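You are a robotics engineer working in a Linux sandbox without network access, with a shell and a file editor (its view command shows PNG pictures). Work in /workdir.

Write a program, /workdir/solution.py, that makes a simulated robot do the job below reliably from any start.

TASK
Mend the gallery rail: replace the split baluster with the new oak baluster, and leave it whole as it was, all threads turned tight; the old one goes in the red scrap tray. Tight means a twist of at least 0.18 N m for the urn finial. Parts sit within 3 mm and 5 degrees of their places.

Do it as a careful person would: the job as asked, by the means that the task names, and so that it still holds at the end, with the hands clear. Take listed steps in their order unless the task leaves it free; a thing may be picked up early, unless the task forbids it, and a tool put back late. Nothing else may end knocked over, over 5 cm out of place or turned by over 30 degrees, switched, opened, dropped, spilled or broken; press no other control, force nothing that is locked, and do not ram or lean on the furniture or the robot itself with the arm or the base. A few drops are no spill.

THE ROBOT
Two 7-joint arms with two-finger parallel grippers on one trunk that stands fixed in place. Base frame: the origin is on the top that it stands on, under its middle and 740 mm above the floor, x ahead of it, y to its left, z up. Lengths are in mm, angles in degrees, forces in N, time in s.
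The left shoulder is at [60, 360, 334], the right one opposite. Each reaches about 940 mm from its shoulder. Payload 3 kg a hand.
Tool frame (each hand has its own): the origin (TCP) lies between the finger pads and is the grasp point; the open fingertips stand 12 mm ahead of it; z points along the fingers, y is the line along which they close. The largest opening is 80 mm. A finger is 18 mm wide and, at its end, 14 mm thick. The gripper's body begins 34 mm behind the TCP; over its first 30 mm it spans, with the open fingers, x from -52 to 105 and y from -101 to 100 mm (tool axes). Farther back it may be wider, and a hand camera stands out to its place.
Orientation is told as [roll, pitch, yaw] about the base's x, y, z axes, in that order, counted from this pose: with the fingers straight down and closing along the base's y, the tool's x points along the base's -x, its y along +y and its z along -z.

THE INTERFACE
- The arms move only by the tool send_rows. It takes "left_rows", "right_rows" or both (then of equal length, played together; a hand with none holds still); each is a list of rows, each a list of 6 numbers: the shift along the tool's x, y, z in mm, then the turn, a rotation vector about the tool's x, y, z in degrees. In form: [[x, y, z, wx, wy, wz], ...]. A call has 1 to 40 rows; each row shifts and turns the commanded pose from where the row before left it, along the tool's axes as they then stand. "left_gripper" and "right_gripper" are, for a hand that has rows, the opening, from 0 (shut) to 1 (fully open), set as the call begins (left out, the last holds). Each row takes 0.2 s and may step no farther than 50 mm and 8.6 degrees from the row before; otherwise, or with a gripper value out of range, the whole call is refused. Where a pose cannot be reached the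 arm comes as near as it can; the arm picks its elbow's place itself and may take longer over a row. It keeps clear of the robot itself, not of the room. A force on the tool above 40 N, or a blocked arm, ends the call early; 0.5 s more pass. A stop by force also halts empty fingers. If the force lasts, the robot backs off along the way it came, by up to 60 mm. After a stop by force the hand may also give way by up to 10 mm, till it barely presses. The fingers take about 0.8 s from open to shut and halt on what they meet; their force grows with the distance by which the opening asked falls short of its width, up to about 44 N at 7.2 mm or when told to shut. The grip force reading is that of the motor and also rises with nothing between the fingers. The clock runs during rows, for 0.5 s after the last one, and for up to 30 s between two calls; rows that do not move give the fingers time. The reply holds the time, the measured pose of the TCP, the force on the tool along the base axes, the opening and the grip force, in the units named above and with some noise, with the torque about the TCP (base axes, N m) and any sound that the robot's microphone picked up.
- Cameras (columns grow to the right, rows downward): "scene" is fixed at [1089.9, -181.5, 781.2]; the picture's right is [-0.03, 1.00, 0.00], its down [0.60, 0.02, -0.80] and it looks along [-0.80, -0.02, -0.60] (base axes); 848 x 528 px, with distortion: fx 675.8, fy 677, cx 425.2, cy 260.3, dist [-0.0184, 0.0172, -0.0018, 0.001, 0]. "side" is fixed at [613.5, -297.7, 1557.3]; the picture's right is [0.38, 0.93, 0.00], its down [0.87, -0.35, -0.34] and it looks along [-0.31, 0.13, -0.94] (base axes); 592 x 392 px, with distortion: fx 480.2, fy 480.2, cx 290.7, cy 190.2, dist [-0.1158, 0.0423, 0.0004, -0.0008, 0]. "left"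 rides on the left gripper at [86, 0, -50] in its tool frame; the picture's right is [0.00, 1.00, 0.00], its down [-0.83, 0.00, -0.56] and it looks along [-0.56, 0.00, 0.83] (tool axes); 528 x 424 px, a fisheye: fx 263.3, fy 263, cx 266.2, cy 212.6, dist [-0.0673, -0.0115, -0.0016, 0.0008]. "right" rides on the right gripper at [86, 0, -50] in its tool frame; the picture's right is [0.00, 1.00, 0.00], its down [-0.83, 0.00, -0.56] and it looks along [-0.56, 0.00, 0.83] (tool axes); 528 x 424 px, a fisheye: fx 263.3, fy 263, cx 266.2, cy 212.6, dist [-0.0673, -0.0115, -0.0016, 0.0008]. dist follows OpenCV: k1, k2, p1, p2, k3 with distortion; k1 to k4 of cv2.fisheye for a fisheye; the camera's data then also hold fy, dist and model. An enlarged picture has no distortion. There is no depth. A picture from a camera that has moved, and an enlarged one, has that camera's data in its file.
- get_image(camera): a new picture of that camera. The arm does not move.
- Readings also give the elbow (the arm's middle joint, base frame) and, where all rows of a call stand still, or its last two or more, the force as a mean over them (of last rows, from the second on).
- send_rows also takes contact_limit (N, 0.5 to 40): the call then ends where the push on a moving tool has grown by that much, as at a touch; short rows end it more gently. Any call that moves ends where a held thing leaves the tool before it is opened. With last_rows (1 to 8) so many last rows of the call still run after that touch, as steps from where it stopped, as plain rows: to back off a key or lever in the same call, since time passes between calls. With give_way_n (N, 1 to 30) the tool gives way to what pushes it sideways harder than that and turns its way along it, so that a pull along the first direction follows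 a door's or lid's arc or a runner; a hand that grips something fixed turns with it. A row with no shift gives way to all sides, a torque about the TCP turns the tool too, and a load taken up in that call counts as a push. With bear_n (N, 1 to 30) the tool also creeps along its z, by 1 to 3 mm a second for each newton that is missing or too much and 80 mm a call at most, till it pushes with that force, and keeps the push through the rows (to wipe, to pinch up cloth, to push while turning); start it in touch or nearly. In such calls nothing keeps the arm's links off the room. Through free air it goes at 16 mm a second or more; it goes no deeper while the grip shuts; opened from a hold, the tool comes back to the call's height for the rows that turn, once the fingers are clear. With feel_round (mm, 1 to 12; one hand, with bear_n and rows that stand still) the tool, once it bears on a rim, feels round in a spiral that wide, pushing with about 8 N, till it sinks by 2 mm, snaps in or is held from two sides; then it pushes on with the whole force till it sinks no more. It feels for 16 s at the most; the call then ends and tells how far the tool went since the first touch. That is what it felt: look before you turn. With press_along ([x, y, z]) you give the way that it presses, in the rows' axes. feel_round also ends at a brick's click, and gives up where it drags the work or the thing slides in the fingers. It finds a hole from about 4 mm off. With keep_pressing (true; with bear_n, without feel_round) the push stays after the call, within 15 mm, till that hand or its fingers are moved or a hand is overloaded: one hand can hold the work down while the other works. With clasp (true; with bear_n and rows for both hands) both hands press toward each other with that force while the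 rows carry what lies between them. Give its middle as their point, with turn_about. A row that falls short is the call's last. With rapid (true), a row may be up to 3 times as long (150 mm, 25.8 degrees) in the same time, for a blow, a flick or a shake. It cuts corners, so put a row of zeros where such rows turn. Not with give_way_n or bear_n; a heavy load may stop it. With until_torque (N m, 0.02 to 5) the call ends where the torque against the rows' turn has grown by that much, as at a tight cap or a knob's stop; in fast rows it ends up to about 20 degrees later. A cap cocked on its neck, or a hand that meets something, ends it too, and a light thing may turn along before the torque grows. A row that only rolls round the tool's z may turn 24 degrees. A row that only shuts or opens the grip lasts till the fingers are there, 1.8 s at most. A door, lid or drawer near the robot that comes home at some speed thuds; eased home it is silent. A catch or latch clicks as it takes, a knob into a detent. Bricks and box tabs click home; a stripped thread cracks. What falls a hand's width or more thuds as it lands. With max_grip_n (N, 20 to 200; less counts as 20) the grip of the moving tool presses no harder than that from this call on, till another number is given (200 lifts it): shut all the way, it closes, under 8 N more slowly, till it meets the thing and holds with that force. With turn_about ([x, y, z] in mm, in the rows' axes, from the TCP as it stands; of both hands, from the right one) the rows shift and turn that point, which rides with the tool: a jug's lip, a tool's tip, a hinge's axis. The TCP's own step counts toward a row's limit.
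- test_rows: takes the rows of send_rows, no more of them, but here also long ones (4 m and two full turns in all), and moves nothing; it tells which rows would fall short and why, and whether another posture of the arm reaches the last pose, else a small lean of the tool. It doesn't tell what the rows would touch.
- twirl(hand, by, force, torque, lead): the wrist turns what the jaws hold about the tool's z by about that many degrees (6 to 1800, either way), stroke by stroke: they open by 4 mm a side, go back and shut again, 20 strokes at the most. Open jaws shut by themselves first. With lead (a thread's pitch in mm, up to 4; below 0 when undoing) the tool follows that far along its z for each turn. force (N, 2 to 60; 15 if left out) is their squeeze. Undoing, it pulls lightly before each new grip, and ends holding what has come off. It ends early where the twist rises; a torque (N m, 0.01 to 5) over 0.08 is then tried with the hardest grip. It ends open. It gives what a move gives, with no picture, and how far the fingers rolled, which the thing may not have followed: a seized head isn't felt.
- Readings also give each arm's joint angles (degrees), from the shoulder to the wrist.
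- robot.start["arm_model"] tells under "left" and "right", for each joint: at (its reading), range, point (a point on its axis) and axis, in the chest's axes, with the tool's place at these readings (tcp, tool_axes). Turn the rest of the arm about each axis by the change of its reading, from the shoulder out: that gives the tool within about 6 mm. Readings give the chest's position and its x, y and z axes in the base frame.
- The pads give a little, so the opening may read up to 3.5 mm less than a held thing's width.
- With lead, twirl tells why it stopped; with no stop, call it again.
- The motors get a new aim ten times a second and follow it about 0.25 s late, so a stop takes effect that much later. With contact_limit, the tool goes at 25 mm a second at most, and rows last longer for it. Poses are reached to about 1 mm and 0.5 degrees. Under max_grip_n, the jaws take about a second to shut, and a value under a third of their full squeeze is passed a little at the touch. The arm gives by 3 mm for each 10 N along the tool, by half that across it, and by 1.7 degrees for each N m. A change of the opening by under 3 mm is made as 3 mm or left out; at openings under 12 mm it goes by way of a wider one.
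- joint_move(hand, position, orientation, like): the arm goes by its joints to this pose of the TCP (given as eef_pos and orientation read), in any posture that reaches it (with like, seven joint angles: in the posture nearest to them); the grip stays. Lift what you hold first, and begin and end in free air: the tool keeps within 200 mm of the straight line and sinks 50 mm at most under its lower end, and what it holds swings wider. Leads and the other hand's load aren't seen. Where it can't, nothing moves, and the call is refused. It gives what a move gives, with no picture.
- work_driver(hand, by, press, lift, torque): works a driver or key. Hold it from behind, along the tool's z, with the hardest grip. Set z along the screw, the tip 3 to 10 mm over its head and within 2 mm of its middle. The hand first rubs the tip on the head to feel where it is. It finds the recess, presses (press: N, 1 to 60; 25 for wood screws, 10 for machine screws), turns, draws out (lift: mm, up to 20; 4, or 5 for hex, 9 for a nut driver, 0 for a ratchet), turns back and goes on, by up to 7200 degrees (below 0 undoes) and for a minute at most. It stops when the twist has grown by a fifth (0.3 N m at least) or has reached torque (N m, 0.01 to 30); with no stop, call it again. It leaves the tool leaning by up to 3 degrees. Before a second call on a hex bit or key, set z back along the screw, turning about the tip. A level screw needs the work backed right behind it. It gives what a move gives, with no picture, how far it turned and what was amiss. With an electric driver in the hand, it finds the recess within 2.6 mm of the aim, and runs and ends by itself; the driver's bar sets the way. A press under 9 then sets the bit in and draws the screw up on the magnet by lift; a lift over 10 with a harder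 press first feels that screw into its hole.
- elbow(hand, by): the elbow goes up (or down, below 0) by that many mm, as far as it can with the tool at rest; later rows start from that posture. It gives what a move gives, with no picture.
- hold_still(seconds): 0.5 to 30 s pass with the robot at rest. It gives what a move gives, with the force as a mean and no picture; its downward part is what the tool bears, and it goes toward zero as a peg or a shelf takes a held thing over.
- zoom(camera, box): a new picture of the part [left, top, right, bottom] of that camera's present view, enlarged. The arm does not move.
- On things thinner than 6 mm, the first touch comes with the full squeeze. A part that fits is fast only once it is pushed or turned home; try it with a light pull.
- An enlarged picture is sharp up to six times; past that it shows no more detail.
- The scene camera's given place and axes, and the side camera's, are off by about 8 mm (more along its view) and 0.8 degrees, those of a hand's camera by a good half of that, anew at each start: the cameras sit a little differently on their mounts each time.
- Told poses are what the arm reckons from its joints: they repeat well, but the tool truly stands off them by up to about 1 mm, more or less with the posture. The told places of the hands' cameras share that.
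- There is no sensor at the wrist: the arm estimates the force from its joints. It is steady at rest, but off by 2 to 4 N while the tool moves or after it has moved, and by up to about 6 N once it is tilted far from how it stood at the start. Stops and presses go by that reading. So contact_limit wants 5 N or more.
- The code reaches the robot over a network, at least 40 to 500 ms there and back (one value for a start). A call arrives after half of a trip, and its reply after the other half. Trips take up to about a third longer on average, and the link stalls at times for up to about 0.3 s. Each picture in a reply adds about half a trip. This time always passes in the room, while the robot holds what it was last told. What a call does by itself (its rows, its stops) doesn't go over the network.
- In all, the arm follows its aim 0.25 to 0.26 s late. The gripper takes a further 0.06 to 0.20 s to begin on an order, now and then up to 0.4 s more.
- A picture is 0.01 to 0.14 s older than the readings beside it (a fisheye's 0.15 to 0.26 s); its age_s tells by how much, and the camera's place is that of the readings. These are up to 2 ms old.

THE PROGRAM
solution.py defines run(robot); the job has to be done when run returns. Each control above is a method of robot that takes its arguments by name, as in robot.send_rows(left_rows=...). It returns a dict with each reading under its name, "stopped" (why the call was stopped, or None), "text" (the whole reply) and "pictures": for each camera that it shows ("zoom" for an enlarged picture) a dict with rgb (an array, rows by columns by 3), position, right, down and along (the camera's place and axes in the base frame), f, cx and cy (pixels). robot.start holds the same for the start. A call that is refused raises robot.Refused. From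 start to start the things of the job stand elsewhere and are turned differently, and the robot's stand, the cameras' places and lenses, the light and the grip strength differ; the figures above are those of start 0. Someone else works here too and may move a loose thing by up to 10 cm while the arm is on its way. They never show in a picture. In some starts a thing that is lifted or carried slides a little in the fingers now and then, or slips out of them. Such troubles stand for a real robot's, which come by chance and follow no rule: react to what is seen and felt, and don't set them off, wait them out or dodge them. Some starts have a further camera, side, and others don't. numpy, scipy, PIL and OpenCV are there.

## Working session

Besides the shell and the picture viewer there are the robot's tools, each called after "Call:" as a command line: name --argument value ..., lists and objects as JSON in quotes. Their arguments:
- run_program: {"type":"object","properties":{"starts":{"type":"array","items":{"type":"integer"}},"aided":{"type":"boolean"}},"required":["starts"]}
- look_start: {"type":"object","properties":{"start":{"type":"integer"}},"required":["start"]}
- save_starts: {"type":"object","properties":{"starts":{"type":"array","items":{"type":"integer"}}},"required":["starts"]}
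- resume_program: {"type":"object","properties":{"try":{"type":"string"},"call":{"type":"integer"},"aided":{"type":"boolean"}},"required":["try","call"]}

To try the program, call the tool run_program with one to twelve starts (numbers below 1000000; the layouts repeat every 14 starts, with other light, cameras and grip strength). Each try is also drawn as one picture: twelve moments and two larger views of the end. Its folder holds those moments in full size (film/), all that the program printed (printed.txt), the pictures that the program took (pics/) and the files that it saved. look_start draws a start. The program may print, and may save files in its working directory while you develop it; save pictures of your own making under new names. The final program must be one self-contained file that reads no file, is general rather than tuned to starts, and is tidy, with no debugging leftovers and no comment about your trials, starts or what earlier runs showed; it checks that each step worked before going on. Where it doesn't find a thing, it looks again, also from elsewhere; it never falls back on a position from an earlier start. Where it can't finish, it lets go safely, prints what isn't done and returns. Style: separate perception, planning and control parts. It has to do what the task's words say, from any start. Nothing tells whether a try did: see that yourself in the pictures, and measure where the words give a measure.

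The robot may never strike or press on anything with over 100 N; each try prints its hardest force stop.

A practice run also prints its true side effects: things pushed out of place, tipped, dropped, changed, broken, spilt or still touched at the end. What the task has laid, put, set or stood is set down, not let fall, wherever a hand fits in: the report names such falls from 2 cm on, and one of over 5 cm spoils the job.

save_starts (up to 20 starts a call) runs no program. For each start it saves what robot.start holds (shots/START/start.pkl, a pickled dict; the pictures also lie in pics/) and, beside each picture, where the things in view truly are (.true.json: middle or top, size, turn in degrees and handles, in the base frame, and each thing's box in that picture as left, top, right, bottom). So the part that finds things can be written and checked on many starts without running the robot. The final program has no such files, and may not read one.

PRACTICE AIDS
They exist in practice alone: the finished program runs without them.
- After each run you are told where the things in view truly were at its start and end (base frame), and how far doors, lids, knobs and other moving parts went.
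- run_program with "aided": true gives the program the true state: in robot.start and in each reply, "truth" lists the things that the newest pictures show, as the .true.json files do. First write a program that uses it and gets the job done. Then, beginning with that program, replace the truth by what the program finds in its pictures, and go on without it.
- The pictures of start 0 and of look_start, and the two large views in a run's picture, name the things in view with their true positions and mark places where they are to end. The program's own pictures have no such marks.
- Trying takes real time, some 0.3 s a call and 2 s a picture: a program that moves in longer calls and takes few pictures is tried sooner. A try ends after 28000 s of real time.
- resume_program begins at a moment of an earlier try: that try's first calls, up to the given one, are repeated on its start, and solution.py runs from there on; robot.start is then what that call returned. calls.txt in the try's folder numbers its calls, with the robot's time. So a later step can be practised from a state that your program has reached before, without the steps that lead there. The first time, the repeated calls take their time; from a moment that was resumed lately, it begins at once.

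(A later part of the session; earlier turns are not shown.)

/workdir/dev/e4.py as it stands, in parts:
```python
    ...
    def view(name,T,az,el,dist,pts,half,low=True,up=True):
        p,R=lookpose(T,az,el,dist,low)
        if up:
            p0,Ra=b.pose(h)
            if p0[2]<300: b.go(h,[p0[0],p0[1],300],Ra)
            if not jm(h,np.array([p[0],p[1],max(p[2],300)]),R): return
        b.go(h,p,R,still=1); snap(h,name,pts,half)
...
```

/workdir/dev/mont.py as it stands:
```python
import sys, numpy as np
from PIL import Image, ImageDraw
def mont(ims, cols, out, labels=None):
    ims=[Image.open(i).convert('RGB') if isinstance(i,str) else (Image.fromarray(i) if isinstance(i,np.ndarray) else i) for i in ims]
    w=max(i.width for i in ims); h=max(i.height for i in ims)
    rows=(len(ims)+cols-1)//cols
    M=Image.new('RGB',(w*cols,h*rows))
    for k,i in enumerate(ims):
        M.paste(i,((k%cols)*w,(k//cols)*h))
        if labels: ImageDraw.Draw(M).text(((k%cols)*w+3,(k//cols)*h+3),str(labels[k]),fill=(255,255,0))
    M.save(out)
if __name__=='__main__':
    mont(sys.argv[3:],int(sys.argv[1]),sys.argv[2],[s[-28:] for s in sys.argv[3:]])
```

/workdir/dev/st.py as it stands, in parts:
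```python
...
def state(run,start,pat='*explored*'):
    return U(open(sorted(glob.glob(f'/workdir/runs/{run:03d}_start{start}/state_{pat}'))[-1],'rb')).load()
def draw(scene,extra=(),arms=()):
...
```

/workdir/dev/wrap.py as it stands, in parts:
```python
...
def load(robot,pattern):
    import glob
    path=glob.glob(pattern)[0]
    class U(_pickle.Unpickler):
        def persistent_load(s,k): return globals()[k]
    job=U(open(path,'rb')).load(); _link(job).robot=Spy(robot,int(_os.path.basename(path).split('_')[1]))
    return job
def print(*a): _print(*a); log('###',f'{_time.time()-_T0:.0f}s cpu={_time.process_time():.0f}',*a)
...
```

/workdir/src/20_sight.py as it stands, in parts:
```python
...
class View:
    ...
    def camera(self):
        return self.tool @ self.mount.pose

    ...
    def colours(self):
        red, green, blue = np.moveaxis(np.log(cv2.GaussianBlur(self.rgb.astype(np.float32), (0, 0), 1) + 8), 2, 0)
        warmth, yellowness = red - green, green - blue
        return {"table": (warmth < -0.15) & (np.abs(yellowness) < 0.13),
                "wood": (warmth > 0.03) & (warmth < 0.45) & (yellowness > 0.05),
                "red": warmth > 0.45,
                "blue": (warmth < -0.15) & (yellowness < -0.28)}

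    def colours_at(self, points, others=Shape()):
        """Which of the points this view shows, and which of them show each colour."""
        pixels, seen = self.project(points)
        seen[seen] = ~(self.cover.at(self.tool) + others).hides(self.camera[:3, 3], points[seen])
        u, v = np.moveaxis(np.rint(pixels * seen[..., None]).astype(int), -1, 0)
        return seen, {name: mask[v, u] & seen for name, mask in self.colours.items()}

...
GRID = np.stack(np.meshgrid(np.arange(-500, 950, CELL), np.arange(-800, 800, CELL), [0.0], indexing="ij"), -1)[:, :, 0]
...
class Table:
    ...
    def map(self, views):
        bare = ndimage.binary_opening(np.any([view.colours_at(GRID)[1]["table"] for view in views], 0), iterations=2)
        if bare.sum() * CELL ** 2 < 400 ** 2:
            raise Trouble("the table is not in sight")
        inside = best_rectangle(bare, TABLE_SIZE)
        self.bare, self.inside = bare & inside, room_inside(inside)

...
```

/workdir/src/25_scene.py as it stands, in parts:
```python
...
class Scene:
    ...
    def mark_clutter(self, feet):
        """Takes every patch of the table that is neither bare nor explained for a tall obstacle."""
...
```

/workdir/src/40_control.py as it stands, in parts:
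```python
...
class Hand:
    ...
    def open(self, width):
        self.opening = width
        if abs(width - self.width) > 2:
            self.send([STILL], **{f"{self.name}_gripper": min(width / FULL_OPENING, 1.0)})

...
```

```bash
cd /workdir; cat src/20_sight.py; cat dev/dry.py dev/st.py dev/wrap.py dev/x9.py dev/t26.py
```

```text
# =============================================================================
# Perception: pictures, and the pose of a part from its edges
# =============================================================================

CAMERA_ON_TOOL = pose((86, 0, -50), rotation(Y * -34.29) @ np.c_[Y, -X, Z])


class Mount:
    """Where a hand's camera truly sits on its tool, and how far its told place is off the arm's readings."""

    def __init__(self, drift=0.0):
        self.pose, self.drift = CAMERA_ON_TOOL, drift


class View:
    """A picture of a hand's camera. The cover is the part of the hand that blocks the view."""

    def __init__(self, picture, mount, cover=Shape()):
        self.picture, self.mount = picture, mount
        self.rgb = picture["rgb"]
        self.height, self.width = self.rgb.shape[:2]
        axes = Rotation.from_matrix(np.c_[picture["right"], picture["down"], picture["along"]]).as_matrix()
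        self.tool = pose(np.array(picture["position"]) - mount.drift, axes) @ inverse(CAMERA_ON_TOOL)
        self.cover = cover

    @property
    def camera(self):
        return self.tool @ self.mount.pose

    @cached_property
    def logarithm(self):
        return np.log(cv2.GaussianBlur(self.rgb.astype(np.float32), (0, 0), 0.6) + 20)

    @cached_property
    def colours(self):
        red, green, blue = np.moveaxis(np.log(cv2.GaussianBlur(self.rgb.astype(np.float32), (0, 0), 1) + 8), 2, 0)
        warmth, yellowness = red - green, green - blue
        return {"table": (warmth < -0.15) & (np.abs(yellowness) < 0.13),
                "wood": (warmth > 0.03) & (warmth < 0.45) & (yellowness > 0.05),
                "red": warmth > 0.45,
                "blue": (warmth < -0.15) & (yellowness < -0.28)}

    def colours_at(self, points, others=Shape()):
        """Which of the points this view shows, and which of them show each colour."""
        pixels, seen = self.project(points)
        seen[seen] = ~(self.cover.at(self.tool) + others).hides(self.camera[:3, 3], points[seen])
        u, v = np.moveaxis(np.rint(pixels * seen[..., None]).astype(int), -1, 0)
        return seen, {name: mask[v, u] & seen for name, mask in self.colours.items()}

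    def project(self, points):
        """Pixels of points, and which of them lie in the picture."""
        p = self.picture
        x, y, z = np.moveaxis(apply(inverse(self.camera), points), -1, 0)
        if p.get("model") == "fisheye":
            radius = np.maximum(np.hypot(x, y), 1e-9)
            angle = np.arctan2(radius, z)
            bent = angle * np.polyval([*p["dist"][::-1], 1], angle ** 2)
            u, v, seen = x * bent / radius, y * bent / radius, (angle < 1.3) & (bent < 0.97)
        else:
            u, v, seen = x / np.maximum(z, 1), y / np.maximum(z, 1), z > 1
        u, v = u * p["f"] + p["cx"], v * p.get("fy", p["f"]) + p["cy"]
        return np.stack([u, v], -1), seen & (u > 2) & (u < self.width - 3) & (v > 2) & (v < self.height - 3)

    def visible_edges(self, shape, others, most):
        """Points on the outline and the creases of a shape that this view shows."""
        eye = self.camera[:3, 3]
        point, _, normal_a, normal_b = shape.edges.transpose(1, 0, 2)
        sight = unit(eye - point)
        a, b = (sight * normal_a).sum(1), (sight * normal_b).sum(1)
        crease = (np.minimum(a, b) > 0) & ((normal_a * normal_b).sum(1) < 0.8)
        edges = shape.edges[(a * b < 0) | crease]
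        pixels, seen = self.project(edges[:, 0])
        step = np.linalg.norm(self.project(edges[:, 0] + edges[:, 1] * EDGE_SPACING)[0] - pixels, axis=1)
        edges, step = edges[seen], step[seen]
        keep = np.diff(np.floor(np.cumsum(step) / max(4.0, step.sum() / (2 * most))), prepend=0) > 0
        edges = edges[keep]
        return edges[~(shape.blank() + others + self.cover.at(self.tool)).hides(eye, edges[:, 0])]

    def edges_across(self, pixels, normals, reach, count=6):
        """Offsets along the normals and strengths of the clearest edges that cross them."""
        offsets = np.arange(-reach - 2, reach + 3)
        line = pixels[:, None] + normals[:, None] * offsets[:, None]
        tangents = normals[:, None, ::-1] * [1, -1]
        profile = np.mean([cv2.remap(self.logarithm, (line + tangents * k).astype(np.float32), None,
                                     cv2.INTER_LINEAR, borderMode=cv2.BORDER_REPLICATE)
                           for k in (-3, -1.5, 0, 1.5, 3)], 0)
        slope = np.linalg.norm(profile[:, 2:] - profile[:, :-2], axis=2)
        before, here, after = slope[:, :-2], slope[:, 1:-1], slope[:, 2:]
        strength = np.where((here > before) & (here >= after), here ** 2 / (here ** 2 + 0.12 ** 2), 0)
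        place = offsets[2:-2] + 0.5 * (after - before) / np.maximum(2 * here - before - after, 1e-6)
        order = np.argsort(-strength * (1 - 0.3 * np.abs(offsets[2:-2]) / reach), axis=1)[:, :count]
        return np.take_along_axis(place, order, 1), np.take_along_axis(strength, order, 1)


Fit = namedtuple("Fit", "pose match count information")


def edge_observations(views, shape, others, centre, spread):
    """For each edge point: how it moves with the pose, the picture's edges near it, and its pixels per mm."""
    found = []
    for view in views:
        edges = view.visible_edges(shape, others, 1200 // max(len(views), 2))
        if len(edges) < 8:
            continue
        points = edges[:, 0]
        pixels = view.project(points)[0]
        along = unit(view.project(points + edges[:, 1] * 0.1)[0] - pixels)
        normals = along[:, ::-1] * [1, -1]
        slide = np.stack([((view.project(points + axis * 0.1)[0] - pixels) * normals).sum(1) / 0.1
                          for axis in centre[:3, :3].T], 1)
        motion = np.c_[slide, np.radians(np.cross(apply(inverse(centre), points), slide))]
        reach = int(np.clip(2.5 * np.percentile(np.linalg.norm(motion * spread, axis=1), 80), 4, 70))
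        found.append((motion, *view.edges_across(pixels, normals, reach), np.linalg.norm(slide, axis=1)))
    return [np.concatenate(column) for column in zip(*found)]


def align(observations, starts, width, prior, stiffness):
    """Draws each start onto the picture's edges; gives the best change of pose, its match and its information."""
    motion, places, strengths, scale = observations
    fine = np.hypot(0.7, 0.15 * scale)
    change = starts
    for blur in np.r_[np.geomspace(1, 0.08, 8), 0, 0, 0]:
        tolerance = np.hypot(fine, blur * np.linalg.norm(motion * width, axis=1))
        miss = places - (change @ motion.T)[..., None]
        weights = strengths * np.exp(-0.5 * (miss / (1.5 * tolerance[:, None])) ** 2)
        best = weights.argmax(2)[..., None]
        miss, match = (np.take_along_axis(a, best, 2)[..., 0] for a in (miss, weights))
        weight = match / tolerance ** 2 * min(1.0, 150 / len(motion))
        information = (motion.T * weight[:, None]) @ motion
        pull = (weight * miss) @ motion + (prior - change) * stiffness
        change = change + np.linalg.solve(information + np.diag(stiffness), pull[..., None])[..., 0]
    winner = np.argmax(match.mean(1) - 0.002 * ((change - prior) ** 2 * stiffness).sum(1))
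    return change[winner], match[winner].mean(), information[winner]


def fit_pose(views, shape, guess, spread, others=Shape(), pivot=None):
    """The pose near the guess at which the shape's edges lie best on those in the pictures.

    spread: how far the guess may be off along and about the axes of the pivot,
    which is the guess itself unless given.
    """
    pivot = guess if pivot is None else pivot
    spread = np.array(spread, float)
    total, random = np.zeros(6), np.random.default_rng(0)
    for search, tries in ((spread, 48), (np.minimum(spread, [1.5] * 3 + [0.7] * 3), 12),
                          (np.minimum(spread, [0.4] * 3 + [0.2] * 3), 1)):
        centre = pivot @ twist(total)
        observations = edge_observations(views, shape.at(centre @ inverse(pivot) @ guess), others, centre, search)
        if not observations:
            return Fit(guess, 0.0, 0, np.zeros((6, 6)))
        starts = np.r_[np.zeros((1, 6)), random.normal(0, search, (tries - 1, 6))]
        change, match, information = align(observations, starts, search / 3, -total, spread ** -2.0)
        total = untwist(twist(total) @ twist(change))
    return Fit(pivot @ twist(total) @ inverse(pivot) @ guess, match, len(observations[0]), information)


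def zoom_boxes(view, shape, others, margin, largest=190):
    """Square parts of the picture that together show the shape."""
    points = view.visible_edges(shape, others, 600)[:, 0]
    if len(points) < 8:
        return []
    pixels = view.project(points)[0]
    pad = margin * view.picture["f"] / np.linalg.norm(points - view.camera[:3, 3], axis=1).min() + 4
    long = pixels[:, np.argmax(np.ptp(pixels, axis=0))]
    count = min(int(np.ptp(long) / largest) + 1, 3)
    groups = ((long - long.min()) / (np.ptp(long) + 1) * count).astype(int)
    boxes = []
    for group in np.unique(groups):
        low, high = pixels[groups == group].min(0), pixels[groups == group].max(0)
        side = int(np.clip((high - low).max() + 2 * pad, 70, 300))
        left, top = np.clip((low + high - side) / 2, 0, [view.width - side, view.height - side]).astype(int).tolist()
        boxes.append([left, top, left + side, top + side])
    return boxes


def solve_mount(sightings):
    """The camera's place on the tool and the frame's pose, from fits of the frame made from several tool poses.

    Each sighting is the tool's pose, the mount that the fit assumed, and the fit.
    """
    arm_error = np.diag(np.array([0.4] * 3 + [0.06] * 3) ** 2)
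    first = sightings[0][2].pose
    frame = flat_pose(*first[:2, 3], 0, heading(first[:3, 0]))
    whiteners = [np.linalg.inv(np.linalg.cholesky(np.linalg.inv(fit.information + 1e-3 * np.eye(6)) + arm_error))
                 for _, _, fit in sightings]

    def residuals(x):
        mount, found = CAMERA_ON_TOOL @ twist(x[:6]), frame @ twist(x[6:])
        misses = [whitener @ untwist(inverse(fit.pose) @ tool @ assumed @ inverse(tool @ mount) @ found)
                  for (tool, assumed, fit), whitener in zip(sightings, whiteners)]
        return np.r_[np.ravel(misses), x[:3] / 5, x[3:6] / 0.6, x[8] / 0.4, x[9:11] / 0.05]

    result = least_squares(residuals, np.zeros(12), loss="soft_l1", f_scale=2)
    return CAMERA_ON_TOOL @ twist(result.x[:6]), frame @ twist(result.x[6:])


# =============================================================================
# Perception: the table from above, and where things lie on it
# =============================================================================

CELL = 5.0
GRID = np.stack(np.meshgrid(np.arange(-500, 950, CELL), np.arange(-800, 800, CELL), [0.0], indexing="ij"), -1)[:, :, 0]


def on_grid(layer, points):
    index = np.rint((np.asarray(points)[..., :2] - GRID[0, 0, :2]) / CELL).astype(int)
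    index = np.clip(index, 0, np.array(layer.shape) - 1)
    return layer[index[..., 0], index[..., 1]]


def room_inside(mask):
    return (ndimage.distance_transform_edt(mask) - ndimage.distance_transform_edt(~mask)) * CELL


def best_rectangle(mask, size):
    """The rectangle of that size, turned in any way, that takes in most of a mask."""
    side, (length, width), found = int(np.hypot(*mask.shape)), (np.array(size) / CELL).astype(int), []
    centre = np.array(mask.shape[::-1]) / 2
    for yaw in range(180):
        warp = cv2.getRotationMatrix2D(tuple(centre), yaw, 1)
        warp[:, 2] += side / 2 - centre
        share = cv2.blur(cv2.warpAffine(mask.astype(np.float32), warp, (side, side)), (length, width))
        found.append((share.max(), warp, np.argwhere(share > share.max() - 0.002).mean(0)))
    _, warp, (row, column) = max(found, key=lambda option: option[0])
    rows, columns = np.indices((side, side))
    inside = (np.abs(rows - row) < width / 2) & (np.abs(columns - column) < length / 2)
    return cv2.warpAffine(inside.astype(np.float32), warp, mask.shape[::-1], flags=cv2.WARP_INVERSE_MAP) > 0.5


class Table:
    """Where the table top is, and where it has been seen bare."""

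    def __init__(self):
        self.bare = np.zeros(GRID.shape[:2], bool)
        self.inside = np.full(self.bare.shape, -1000.0)

    def map(self, views):
        bare = ndimage.binary_opening(np.any([view.colours_at(GRID)[1]["table"] for view in views], 0), iterations=2)
        if bare.sum() * CELL ** 2 < 400 ** 2:
            raise Trouble("the table is not in sight")
        inside = best_rectangle(bare, TABLE_SIZE)
        self.bare, self.inside = bare & inside, room_inside(inside)

    def depth(self, points):
        """How far points lie inside the table's edge."""
        return on_grid(self.inside, points)


def colour_layers(views, colour, height, others):
    """For a level above the table: how much it looks like a thing of that colour, and how much like the table."""
    shown, thing, table = np.zeros((3,) + GRID.shape[:2], np.float32)
    for view in views:
        seen, colours = view.colours_at(GRID + Z * height, others)
        shown += seen
        thing += colours[colour]
        table += colours["table"]
    shown = np.maximum(shown, 1)
    return (thing - table) / shown, (np.minimum(2 * table, shown) - thing) / shown


def outline_candidates(views, colour, slabs, allowed, others=Shape(), count=4):
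    """Flat poses at which slabs (length, width, height) of that colour show against the table, the best first."""
    layers = [colour_layers(views, colour, height, others) for _, _, height in slabs]
    yaws = np.arange(0, 180, 180 if slabs[0][0] == slabs[0][1] else 4)
    scores = np.zeros((len(yaws),) + allowed.shape, np.float32)
    for (length, width, _), (thing, table) in zip(slabs, layers):
        span = np.arange(-int(length / CELL / 2) - 12, int(length / CELL / 2) + 13) * CELL
        x, y = np.meshgrid(span, span, indexing="ij")
        for score, yaw in zip(scores, np.radians(yaws)):
            beyond = np.maximum(np.abs(x * np.cos(yaw) + y * np.sin(yaw)) - length / 2,
                                np.abs(y * np.cos(yaw) - x * np.sin(yaw)) - width / 2)
            for layer, kernel in ((thing, np.clip(0.5 - beyond / CELL, 0, 1)), (table, (beyond > 4) & (beyond < 20))):
                score += cv2.filter2D(layer, -1, (kernel / kernel.sum()).astype(np.float32)) / len(slabs)
    best, found = np.where(allowed, scores.max(0), -1), []
    while len(found) < count and best.max() > 0.4:
        cell = np.unravel_index(np.argmax(best), best.shape)
        found.append(flat_pose(*GRID[cell], yaws[np.argmax(scores[:, cell[0], cell[1]])]))
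        best[np.linalg.norm(GRID - GRID[cell], axis=-1) < 30] = -1
    return found


def share_of_colour(views, points, colour, others):
    """For each point, the share of the views of it that show that colour there."""
    looks = [view.colours_at(points, others) for view in views]
    return sum(colours[colour] for _, colours in looks) / np.maximum(sum(seen for seen, _ in looks), 2)
from st import *
def dry(job,tag):
    sc,d,P=job.scene,job.dispatcher,job.body.planner; extra=[]
    for a in P.arms.values(): a.q=P.rest_posture(a)
    def move(part,goals):
        t0=time.process_time()
        try: t=d.transfer(part,goals)
        except Trouble: out.append('RELAY'); t=d.transfer(part,d.stopovers(part,goals))
        arm=t.arm; o=P.other(arm); o.q=P.rest_posture(o)
        w=P.route(arm,arm.q,t.pick.postures[0],opening_for(part,t.grasp))
        w2=P.route(arm,t.pick.postures[-1],t.drop.postures[-1],handling(part).width,part.kind.boxes.at(inverse(t.grasp)),[part])
        st=int(np.ptp((t.pick if part.base else t.drop).rolls)) if part.kind is FINIAL_KIND else ''
        pl=t.drop.place
        if pl.base is sc.frame: part.put(pl.offset,sc.frame); part.tight=True
        else: part.put(pl.pose); extra.append(part.kind.boxes.at(part.pose))
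        arm.q=t.drop.postures[1]
        out.append(f"{part.name[:5]}:{arm.name[0]} {t.pick.score:.1f}/{t.drop.score:.1f} w{len(w)},{len(w2)} {st} {time.process_time()-t0:.0f}s".replace('np.int64',''))
    job.move=move; job.inspected=True; out=[]; t0=time.process_time()
    while (s:=job.next_step()) and len(out)<20:
        try: s[1]()
        except Trouble as e: out.append(f'FAIL {s[0]}: {e}'); del job.move; dump(job,f'/tmp/fail{tag}.pkl'); break
    print(tag,f'cpu {time.process_time()-t0:.0f}',' | '.join(out),flush=True)
    cv2.imwrite(f'/workdir/dev/view/dry{tag}.png',draw(sc,extra)[...,::-1])
def layout(n):
    have={0:20,2:20,1:21,4:21,5:21,6:21,7:21,8:21,11:21}; have.update({int(k):int(v) for k,v in json.load(open('/workdir/dev/have.json')).items()})
    job=state(have[n],n)
    if have[n]==20:
        job.scene.table.map(job.scout.views); job.scene.mark_clutter([a.foot for a in job.body.planner.arms.values()])
    job.scout.views=[]
    for a in job.body.planner.arms.values(): a.trails=deque(maxlen=8); a.refused=np.zeros((0,7))
    return job
if __name__=='__main__':
    for n in map(int,sys.argv[1:]): dry(layout(n),n)
from lib import *
import os
class U(pickle.Unpickler):
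    def persistent_load(s,k): return globals()[k]
def state(run,start,pat='*explored*'):
    return U(open(sorted(glob.glob(f'/workdir/runs/{run:03d}_start{start}/state_{pat}'))[-1],'rb')).load()
def draw(scene,extra=(),arms=()):
    t=scene.table; im=np.zeros(t.bare.shape+(3,),'u1'); im[t.inside>0]=(90,90,90); im[t.bare]=(60,140,140)
    im=cv2.resize(im,None,fx=2,fy=2,interpolation=cv2.INTER_NEAREST)
    def box(b,col):
        for c,a,h in zip(b.centre,b.axes,b.half):
            k=c+(h*CORNERS)@a.T; cv2.polylines(im,[cv2.convexHull(((k-GRID[0,0])[:,1::-1]/CELL*2).astype(np.int32))],True,col,1)
    box(scene.clutter,(255,0,255)); box(scene.boxes(),(255,255,0))
    for b in extra: box(b,(255,128,0))
    for y in (-360,0,360): cv2.circle(im,(int((y+800)/CELL*2),int((500+(60 if y else 0))/CELL*2)),int((88 if y else 55)/CELL*2),(255,255,255),1)
    return im

def dump(job,path):
    class P(pickle.Pickler):
        def persistent_id(s,o):
            if isinstance(o,type) and globals().get(o.__name__) is o and o.__name__ not in('Rotation',): return o.__name__
            if isinstance(o,Kind): return next(k for k,v in globals().items() if v is o and k.endswith('_KIND'))
    P(open(path,'wb')).dump(job)
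def undump(path): return U(open(path,'rb')).load()
def why(P,arm,part,place,grasp):
    sc=P.scene; T,on=place.pose@grasp,place.base is sc.frame; skip=[part]+sc.lying_on(part); path=way_in(part,T)+way_out(part,T,on)
    boxes=hand_boxes(opening_for(part,grasp))
    if boxes.lowest(np.array(path)).min()<.5: return 'low'
    if not arm.may_reach(path): return 'far'
    legs=[[path[0]]]+[interpolate(a,b,45,15) for a,b in zip(path,path[1:])]; steps=np.concatenate(legs); marks=np.cumsum([len(l) for l in legs])-1
    h=P.hand_gap(steps,boxes,skip)
    if h.min()<2.5: return f'hand {h.min():.0f}@{h.argmin()}/{len(h)}'
    tr=P.tracks(arm,steps,arm.q)
    if not len(tr): return 'notrack '+str([len(P.tracks(arm,[p],arm.q)) for p in path])
    g=P.gaps(arm,tr.reshape(-1,7),boxes,skip,True)[0].reshape(len(tr),-1); b=g.min(1).argmax()
    ld=P.least_room(arm,tr[:,marks[2]:],part.kind.boxes.at(inverse(grasp)),skip)
    return f'n={len(tr)} room {g[b,marks].round()} load {ld.max():.0f} elbow {arm.chain(tr[:,-1])[0][b,3,2]:.0f} q={tr[b,marks[2]].round()}'


# ---------------- dev wrapper ----------------
import time as _time, pickle as _pickle, os as _os, sys as _sys
np.set_printoptions(suppress=True,linewidth=220,precision=2)
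_T0=_time.time()
_LOG=open('log.txt','w',buffering=1)
_print=print
def log(*a): _print(*a,file=_LOG)
class Spy:
    def __init__(s,r,n=0): s.r=r; s.start=r.start; s.Refused=r.Refused; s.n=n; s.truth={}; s.last=r.start
    def __getattr__(s,name):
        f=getattr(s.r,name)
        def g(**kw):
            t=_time.time(); s.n+=1
            try: r=f(**kw)
            except s.Refused as e: log(f'#{s.n}',name,'REFUSED',e,kw); raise
            h=kw.get('hand') or kw.get('camera') or ('left' if 'left_rows' in kw else 'right')
            k={a.replace(h+'_',''):(b if 'rows' not in a else f'{len(b)}:{np.sum(b,0).round(1).tolist()}') for a,b in kw.items() if a not in('hand','camera','position','orientation','like')}
            o=f"#{s.n} {_time.time()-_T0:.0f}s {name} {h[0]} {' '.join(f'{a}={b}' for a,b in k.items())}"
            if h+'_eef_pos' in r:
                s.last=r
                o+=f" t={r['time_s']} p={r[h+'_eef_pos']} o={r[h+'_orientation']} F={r[h+'_contact_force']} M={r[h+'_moment']} w={r[h+'_gripper_width']}/{r[h+'_grip_force']}".replace(', ',',')
                if 'like' in kw: o+=f" q={np.round(r[h+'_joint angles']).astype(int).tolist()} dq={np.abs(np.array(r[h+'_joint angles'])-kw['like']).max():.0f}".replace(', ',',')
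                extra=[l for l in r['text'].split('\n') if not l.startswith(('left_','right_','time_s','chest')) and 'joints allow' not in l]
                if extra: o+='\n     >> '+' | '.join(extra)
            log(o)
            if 'truth' in r and name in('get_image','zoom'):
                new=[f"{t['name'][:9]}{[int(v) for v in t['centre']]}/{t['yaw']:.0f}/{t['tilt']:.0f}".replace(' ','') for t in r['truth'] if 'centre' in t]
                ch=[x for x in new if x not in s.truth]
                for x in new: s.truth[x]=1
                if ch: log('     TRUTH',' '.join(ch))
            return r
        return g
_fit_pose=fit_pose
_FITS=[0]
def overlay(view,shape,others=Shape()):
    im=(255*(view.rgb/255.)**.7).astype('u1')
    e=view.visible_edges(shape,others,600)
    for u,v in view.project(e[:,0])[0]: cv2.circle(im,(int(round(u*16)),int(round(v*16))),8,(0,255,0),-1,cv2.LINE_AA,4)
    return cv2.copyMakeBorder(im,0,max(0,528-im.shape[0]),0,0,cv2.BORDER_CONSTANT)[:528]
def fit_pose(views,shape,guess,spread,others=Shape(),pivot=None):
    f=_fit_pose(views,shape,guess,spread,others,pivot); _FITS[0]+=1
    pv=guess if pivot is None else pivot
    log(f"   fit{_FITS[0]} {_sys._getframe(1).f_code.co_name} d={untwist(inverse(pv)@f.pose@inverse(guess)@pv)} at={f.pose[:3,3]} yaw={heading(f.pose[:3,0]):.2f} m={f.match:.2f} n={f.count} sd={np.sqrt(np.diag(np.linalg.inv(f.information+np.diag(np.array(spread,float)**-2))))}")
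    if views: cv2.imwrite(f'fit{_FITS[0]:03d}.jpg',np.hstack([overlay(v,shape.at(f.pose),others) for v in views[:4]])[...,::-1])
    return f
_solve_mount=solve_mount
def solve_mount(s):
    r=_solve_mount(s); log('   MOUNT',untwist(inverse(CAMERA_ON_TOOL)@r[0]),'frame',untwist(r[1])); return r
_Trouble_init=Trouble.__init__
def _ti(s,*a): _Trouble_init(s,*a); log('   TROUBLE',*a)
Trouble.__init__=_ti
def _link(job): return job.body.hands['left'].link
def save(job,name):
    link=_link(job); spy=link.robot; link.robot=None
    for v in job.scout.views+[h.first_view for h in job.body.hands.values()]: v.__dict__.pop('logarithm',None); v.__dict__.pop('colours',None)
    keep=job.scout.views
    if name!='explored': job.scout.views=[]
    class P(_pickle.Pickler):
        def persistent_id(s,o):
            if isinstance(o,type) and globals().get(o.__name__) is o and o.__name__ not in('Rotation',): return o.__name__
            if isinstance(o,Kind): return next(k for k,v in globals().items() if v is o and k.endswith('_KIND'))
    link.readings.pop('pictures',None)
    with open(f'state_{spy.n:04d}_{name}.pkl','wb') as f: P(f).dump(job)
    job.scout.views=keep
    link.robot=spy; log('=== SAVED',spy.n,name)
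def load(robot,pattern):
    import glob
    path=glob.glob(pattern)[0]
    class U(_pickle.Unpickler):
        def persistent_load(s,k): return globals()[k]
    job=U(open(path,'rb')).load(); _link(job).robot=Spy(robot,int(_os.path.basename(path).split('_')[1]))
    return job
def print(*a): _print(*a); log('###',f'{_time.time()-_T0:.0f}s cpu={_time.process_time():.0f}',*a)
_next_step=Job.next_step
def _ns(job):
    step=_next_step(job)
    if job.scene.split is not None:
        save(job,'explored' if not getattr(job,'_ex',0) else (step[0] if step else 'done').replace(' ','-')); job._ex=1
    return step
Job.next_step=_ns
_transfer=Dispatcher.transfer
def _tr(s,part,goals):
    t0=_time.process_time(); t=_transfer(s,part,goals); P=t.drop.place.pose
    log(f'   PLAN {part.name} {t.arm.name} scores {t.pick.score:.1f} {t.drop.score:.1f} to {apply(P,part.kind.boxes.centre.mean(0))} yaw {heading(level_with(part,P)[:3,0]):.0f} cpu {_time.process_time()-t0:.0f}'); return t
Dispatcher.transfer=_tr
_mh=Scout.measure_held
def _m(s,hand,part):
    o=part.offset; _mh(s,hand,part); g=min(handling(part).grasps,key=lambda g:np.abs(untwist(part.offset@g)).sum())
    log('   HELD',part.name,'change',untwist(part.offset@inverse(o)),'vs nominal',untwist(part.offset@g),'at',part.pose[:3,3])
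Scout.measure_held=_m
_taped=Scout.taped
def _tp(s,part,views):
    r=_taped(s,part,views); log('   TAPE',round(r,2)); return r
Scout.taped=_tp
def run(robot):
    global MOST_SETBACKS
    MOST_SETBACKS=4
    job=Job(Spy(robot)); job.work(); job.finish()
from dry import *
job=layout(10); sc,d,P=job.scene,job.dispatcher,job.body.planner
for a in P.arms.values(): a.q=P.rest_posture(a)
part=min(sc.finials,key=lambda f:f.middle[1]); arm=P.arms['left']
for g in handling(part).grasps:
    print(round(heading(-(part.pose@g)[:3,0])),why(P,arm,part,part,g))
    T=part.pose@g; r=P.reaches(arm,way_in(part,T)+way_out(part,T,True),56,[part],2.5)
    if r: print(P.roll_ranges(arm,[x.postures[2] for x in r],56,[part]).tolist())
```

View /workdir/start0/pics/000_scene.png

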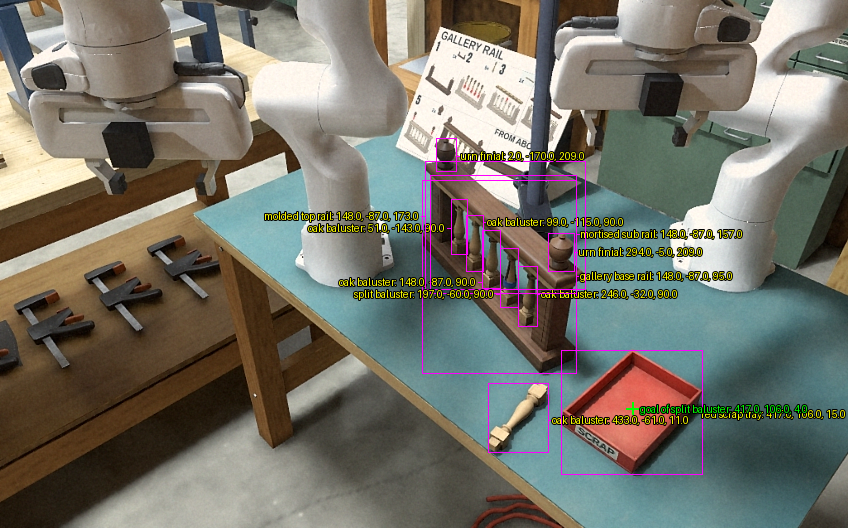

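```bash
cd /workdir/dev; OMP_NUM_THREADS=1 python3 t26.py; ls view | head -50; cat lib.py ed.py; ls ../shots/10 ../shots/10/pics 2>/dev/null
```

```text
50 hand -10@2/5
80 hand -7@2/5
110 n=41 room [-13. -13.  -6. -12.] load 47 elbow 632 q=[  99.   13.   -5.  121.    2.   46. -157.]
140 n=40 room [ 4.  2. -1.  0.] load 47 elbow 621 q=[  39.   22.   57.  120.  -25.   50. -109.]
170 n=44 room [ -9. -10.  -9. -10.] load 47 elbow 618 q=[ 36.  24.  60. 120. -27.  51. -78.]
-160 n=47 room [-8. -8. -7. -8.] load 47 elbow 616 q=[ 35.  25.  61. 120. -28.  51. -47.]
-130 hand -10@2/5
-100 hand -7@2/5
-70 n=41 room [41. 41. 47. 41.] load 47 elbow 586 q=[ 26.  37.  73. 119. -42.  58.  52.]
[[0.0, 0.0], [0.0, 0.0], [0.0, 0.0], [0.0, 0.0], [0.0, 0.0], [0.0, 0.0], [0.0, 0.0], [0.0, 0.0], [0.0, 0.0], [0.0, 0.0], [0.0, 0.0]]
-40 hand -15@3/5
-10 hand -12@3/5
20 n=27 room [-8. -8. -7. -8.] load 47 elbow 632 q=[108.  13. -14. 121.   4.  46. 111.]
a.png
b.png
c.png
dry0.png
dry1.png
dry10.png
dry11.png
dry12.png
dry13.png
dry2.png
dry3.png
dry4.png
dry5.png
dry6.png
dry7.png
dry8.png
dry9.png
import glob,sys,json,pickle,time
import numpy as np, cv2
from PIL import Image
sys.path.insert(0,'/workdir/dev')
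from mont import mont
from cam import load_pic, rect
np.set_printoptions(suppress=True,linewidth=200,precision=2)
exec(''.join(open(f).read() for f in sorted(glob.glob('/workdir/src/*.py'))))
def overlay(view,shape,others=Shape(),gamma=.7,scale=1,most=1500):
    im=(255*(view.rgb/255.)**gamma).astype('u1')
    if scale!=1: im=cv2.resize(im,None,fx=scale,fy=scale,interpolation=cv2.INTER_CUBIC)
    e=view.visible_edges(shape,others,most)
    for u,v in (view.project(e[:,0])[0]+.5)*scale-.5:
        cv2.circle(im,(int(round(u*16)),int(round(v*16))),8,(0,255,0),-1,cv2.LINE_AA,4)
    return im
def pic(run,n): return load_pic(glob.glob(f'/workdir/runs/{run:03d}_*/pics/{n:03d}_*.png')[0])
def sub(f,a,b,n=1):
    f='/workdir/src/'+f if not f.startswith('/') else f
    s=open(f).read(); assert s.count(a)>=1,(f,a); open(f,'w').write(s.replace(a,b) if n==0 else s.replace(a,b,n))
def between(f,a,b,new):
    f='/workdir/src/'+f if not f.startswith('/') else f
    s=open(f).read(); i=s.index(a); j=s.index(b,i) if b else len(s); open(f,'w').write(s[:i]+new+s[j:])
../shots/10:
pics
start.pkl

../shots/10/pics:
000_left.json
000_left.png
000_left.true.json
000_right.json
000_right.png
000_right.true.json
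000_scene.json
000_scene.png
000_scene.true.json
000_side.json
000_side.png
000_side.true.json
```

```bash
cd /workdir/dev; python3 - <<'E'
import cv2,json,numpy as np
a=cv2.imread('../shots/10/pics/000_scene.png'); b=cv2.imread('view/dry10.png'); c=cv2.imread('../shots/10/pics/000_side.png')
print(a.shape,b.shape,c.shape)
H=600
f=lambda im:cv2.resize(im,(int(im.shape[1]*H/im.shape[0]),H))
cv2.imwrite('view/a.png',np.hstack([f(a),f(b)]))
for n in range(14):
    t=json.load(open(f'../shots/{n}/pics/000_scene.true.json'))
    t=t if isinstance(t,list) else t.get('things',t)
    print(n,[(x['name'][:12],x.get('centre'),x.get('size'),x.get('yaw')) for x in t if 'card' in x['name'] or 'base' in x['name']])
E
```

```text
(528, 848, 3) (580, 640, 3) (392, 592, 3)
0 [('gallery base', [148.0, -87.0, 95.0], [400.0, 68.0, 189.0], 29.0)]
1 [('gallery base', [148.0, -90.0, 95.0], [400.0, 68.0, 189.0], 36.0)]
2 [('gallery base', [208.0, -79.0, 95.0], [400.0, 68.0, 189.0], 109.0)]
3 [('gallery base', [169.0, -109.0, 95.0], [400.0, 68.0, 189.0], 91.0)]
4 [('gallery base', [143.0, -78.0, 95.0], [400.0, 68.0, 189.0], 59.0)]
5 [('gallery base', [136.0, -48.0, 95.0], [400.0, 68.0, 189.0], 54.0)]
6 [('gallery base', [154.0, -28.0, 95.0], [400.0, 68.0, 189.0], 35.0)]
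7 [('gallery base', [258.0, 57.0, 95.0], [400.0, 68.0, 189.0], 47.0)]
8 [('gallery base', [265.0, -17.0, 95.0], [400.0, 68.0, 189.0], 46.0)]
9 [('gallery base', [121.0, -100.0, 95.0], [400.0, 68.0, 189.0], 45.0)]
10 [('gallery base', [131.0, -81.0, 95.0], [400.0, 68.0, 189.0], 50.0)]
11 [('gallery base', [199.0, -58.0, 95.0], [400.0, 68.0, 189.0], 84.0)]
12 [('gallery base', [210.0, 4.0, 95.0], [400.0, 68.0, 189.0], 41.0)]
13 [('gallery base', [151.0, -89.0, 95.0], [400.0, 68.0, 189.0], 43.0)]
```

View /workdir/dev/view/a.png

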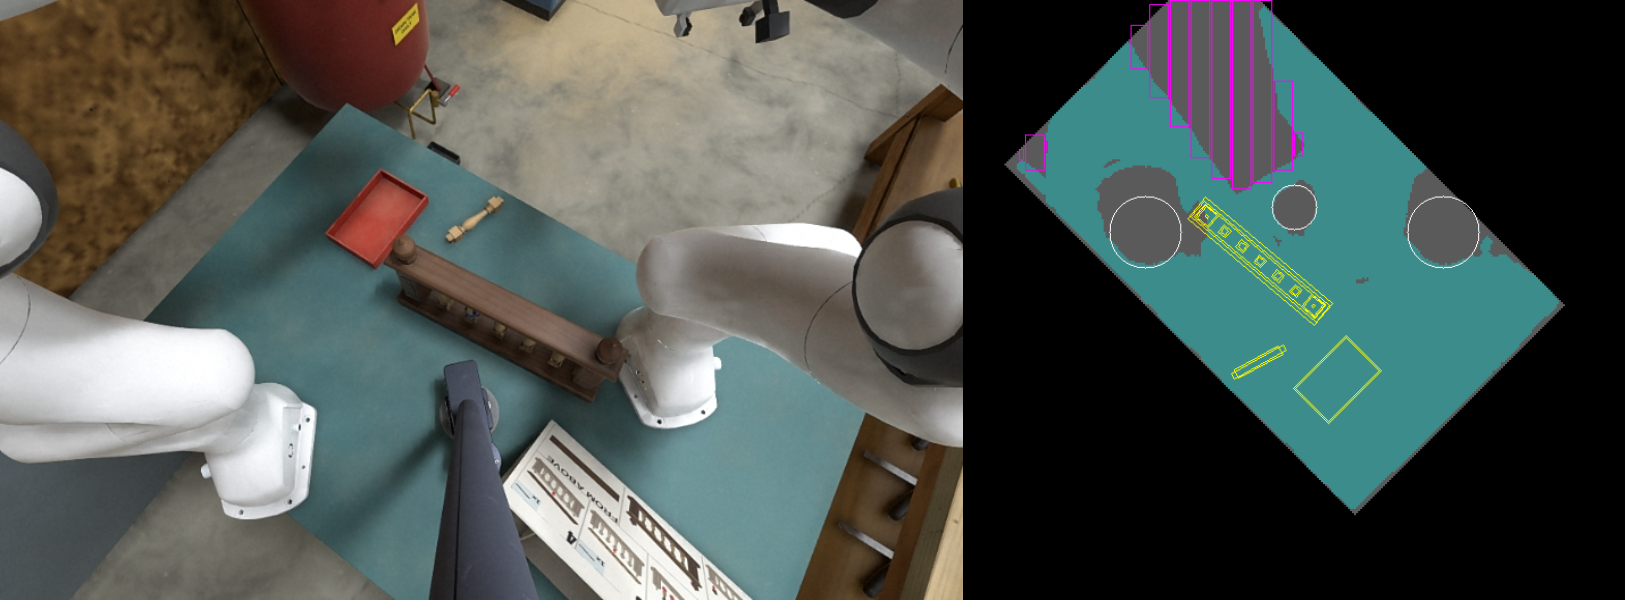

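```bash
cd /workdir/dev; cat have.json; cat > t27.py <<'E'
from st import *
have={0:20,2:20,1:21,4:21,5:21,6:21,7:21,8:21,11:21}; have.update({int(k):int(v) for k,v in json.load(open('/workdir/dev/have.json')).items()})
ims=[]
for n in (10,9,13,0,5,1):
    job=state(have[n],n); sc=job.scene; views=job.scout.views
    if have[n]==20:
        sc.table.map(views); sc.mark_clutter([a.foot for a in job.body.planner.arms.values()])
    t0=time.process_time()
    H=np.zeros(GRID.shape[:2])
    for z in range(0,281,40):
        free=np.zeros(GRID.shape[:2],bool)
        m=~sc.table.bare&(sc.table.inside>0)
        for v in views:
            free[m]|=v.colours_at(GRID[m]+Z*z)[1]['table']
        free=ndimage.binary_opening(free|~m,iterations=2)
        H[~free]=z+40
    print(n,len(views),time.process_time()-t0,[v.camera[:3,3].round().tolist() for v in views])
    im=draw(sc); Hc=cv2.resize(cv2.applyColorMap((H/320*255).astype('u1'),cv2.COLORMAP_JET)[...,::-1],None,fx=2,fy=2,interpolation=0)
    mm=cv2.resize(H,None,fx=2,fy=2,interpolation=0)>0
    im[mm]=Hc[mm]; ims.append(im[:400,:500])
cv2.imwrite('view/a.png',np.vstack([np.hstack(ims[:3]),np.hstack(ims[3:])])[...,::-1])
E
OMP_NUM_THREADS=1 python3 t27.py
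```

```text
{"3":23,"9":23,"10":23,"12":23,"13":23}
10 9 0.877558303 [[616.0, 184.0, 488.0], [418.0, -243.0, 488.0], [122.0, -374.0, 489.0], [152.0, 49.0, 488.0], [297.0, -213.0, 362.0], [149.0, -218.0, 408.0], [-4.0, -97.0, 408.0], [117.0, 55.0, 408.0], [269.0, -65.0, 407.0]]
9 9 0.968134812 [[618.0, 184.0, 491.0], [419.0, -245.0, 491.0], [277.0, -293.0, 491.0], [154.0, 48.0, 491.0], [300.0, -275.0, 411.0], [124.0, -240.0, 411.0], [-19.0, -107.0, 410.0], [115.0, 37.0, 410.0], [257.0, -97.0, 410.0]]
13 9 0.7806641779999999 [[617.0, 179.0, 488.0], [414.0, -246.0, 489.0], [117.0, -377.0, 488.0], [151.0, 44.0, 489.0], [293.0, -243.0, 362.0], [143.0, -228.0, 408.0], [9.0, -84.0, 408.0], [153.0, 50.0, 408.0], [286.0, -94.0, 408.0]]
0 10 0.7021578120000003 [[619.0, 179.0, 494.0], [415.0, -250.0, 494.0], [275.0, -301.0, 494.0], [153.0, 42.0, 494.0], [254.0, -273.0, 367.0], [110.0, -221.0, 414.0], [12.0, -45.0, 414.0], [44.0, 104.0, 366.0], [188.0, 52.0, 414.0], [286.0, -123.0, 413.0]]
5 9 0.8159873790000001 [[621.0, 180.0, 492.0], [418.0, -248.0, 492.0], [276.0, -299.0, 493.0], [156.0, 44.0, 492.0], [312.0, -172.0, 365.0], [160.0, -185.0, 412.0], [-2.0, -67.0, 412.0], [117.0, 95.0, 413.0], [279.0, -23.0, 412.0]]
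1 10 0.9364512239999998 [[615.0, 178.0, 495.0], [413.0, -246.0, 495.0], [271.0, -298.0, 495.0], [149.0, 42.0, 496.0], [302.0, -297.0, 415.0], [133.0, -229.0, 415.0], [22.0, -71.0, 415.0], [33.0, 76.0, 368.0], [179.0, 40.0, 415.0], [291.0, -118.0, 415.0]]
```

View /workdir/dev/view/a.png

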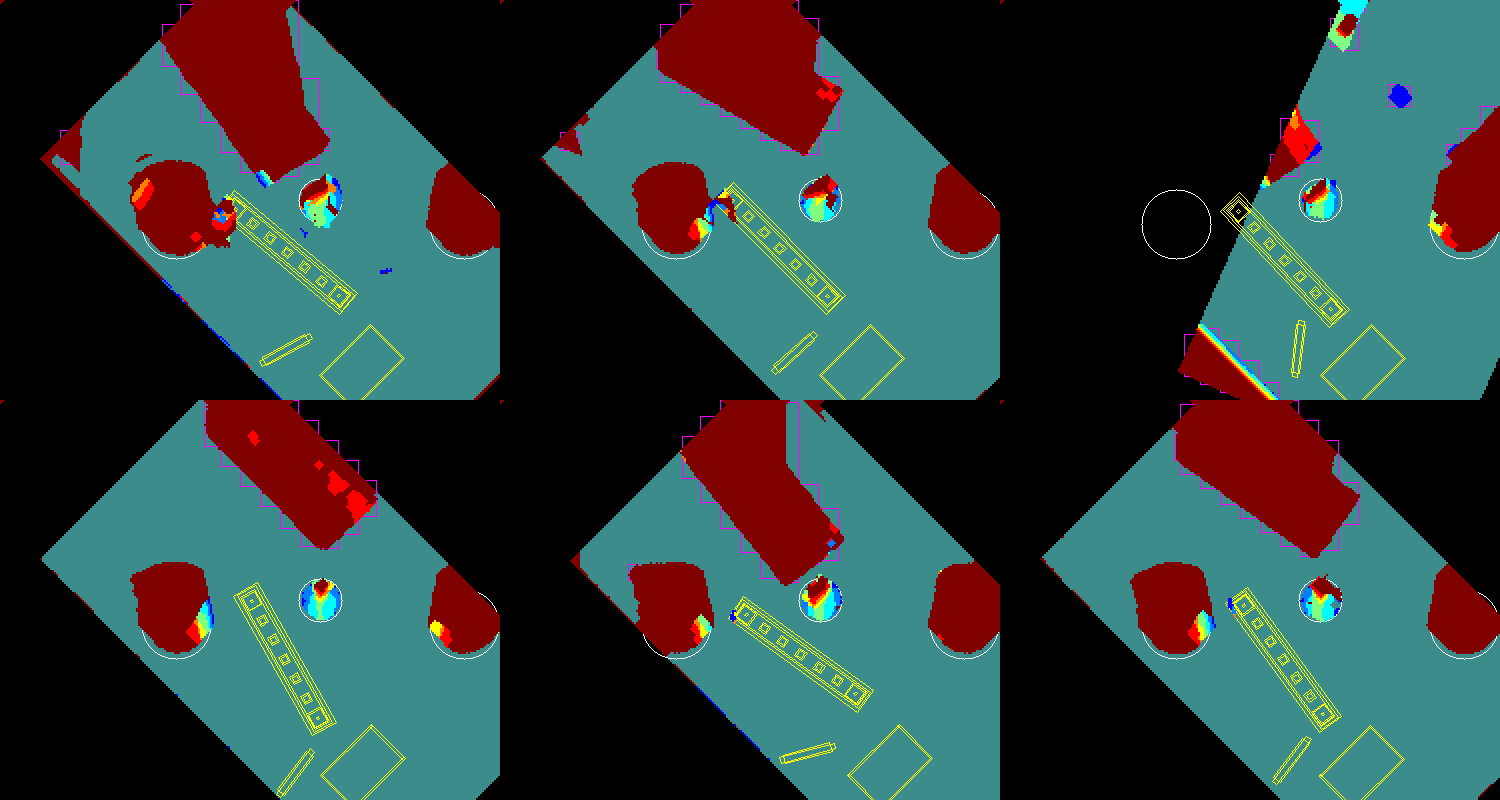

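```bash
cd /workdir/dev; cat > t28.py <<'E'
from st import *
job=state(23,13); sc=job.scene; views=job.scout.views
ims=[]
for v in views[:6]:
    im=v.rgb.copy(); m=v.colours['table']; o=im.copy(); o[m]=(0,255,0)
    ims.append(np.vstack([cv2.resize(x,None,fx=.5,fy=.5,interpolation=cv2.INTER_AREA) for x in (im,o)]))
bare=np.any([view.colours_at(GRID)[1]["table"] for view in views], 0)
b=cv2.resize(np.dstack([bare*255,bare*255,(sc.table.inside>0)*255]).astype('u1'),None,fx=1.3,fy=1.3,interpolation=0)
top=np.hstack(ims); b=np.pad(b,((0,0),(0,top.shape[1]-b.shape[1]),(0,0)))
cv2.imwrite('view/a.png',np.vstack([top,b])[...,::-1])
E
OMP_NUM_THREADS=1 python3 t28.py
```

```text
(no output)
```

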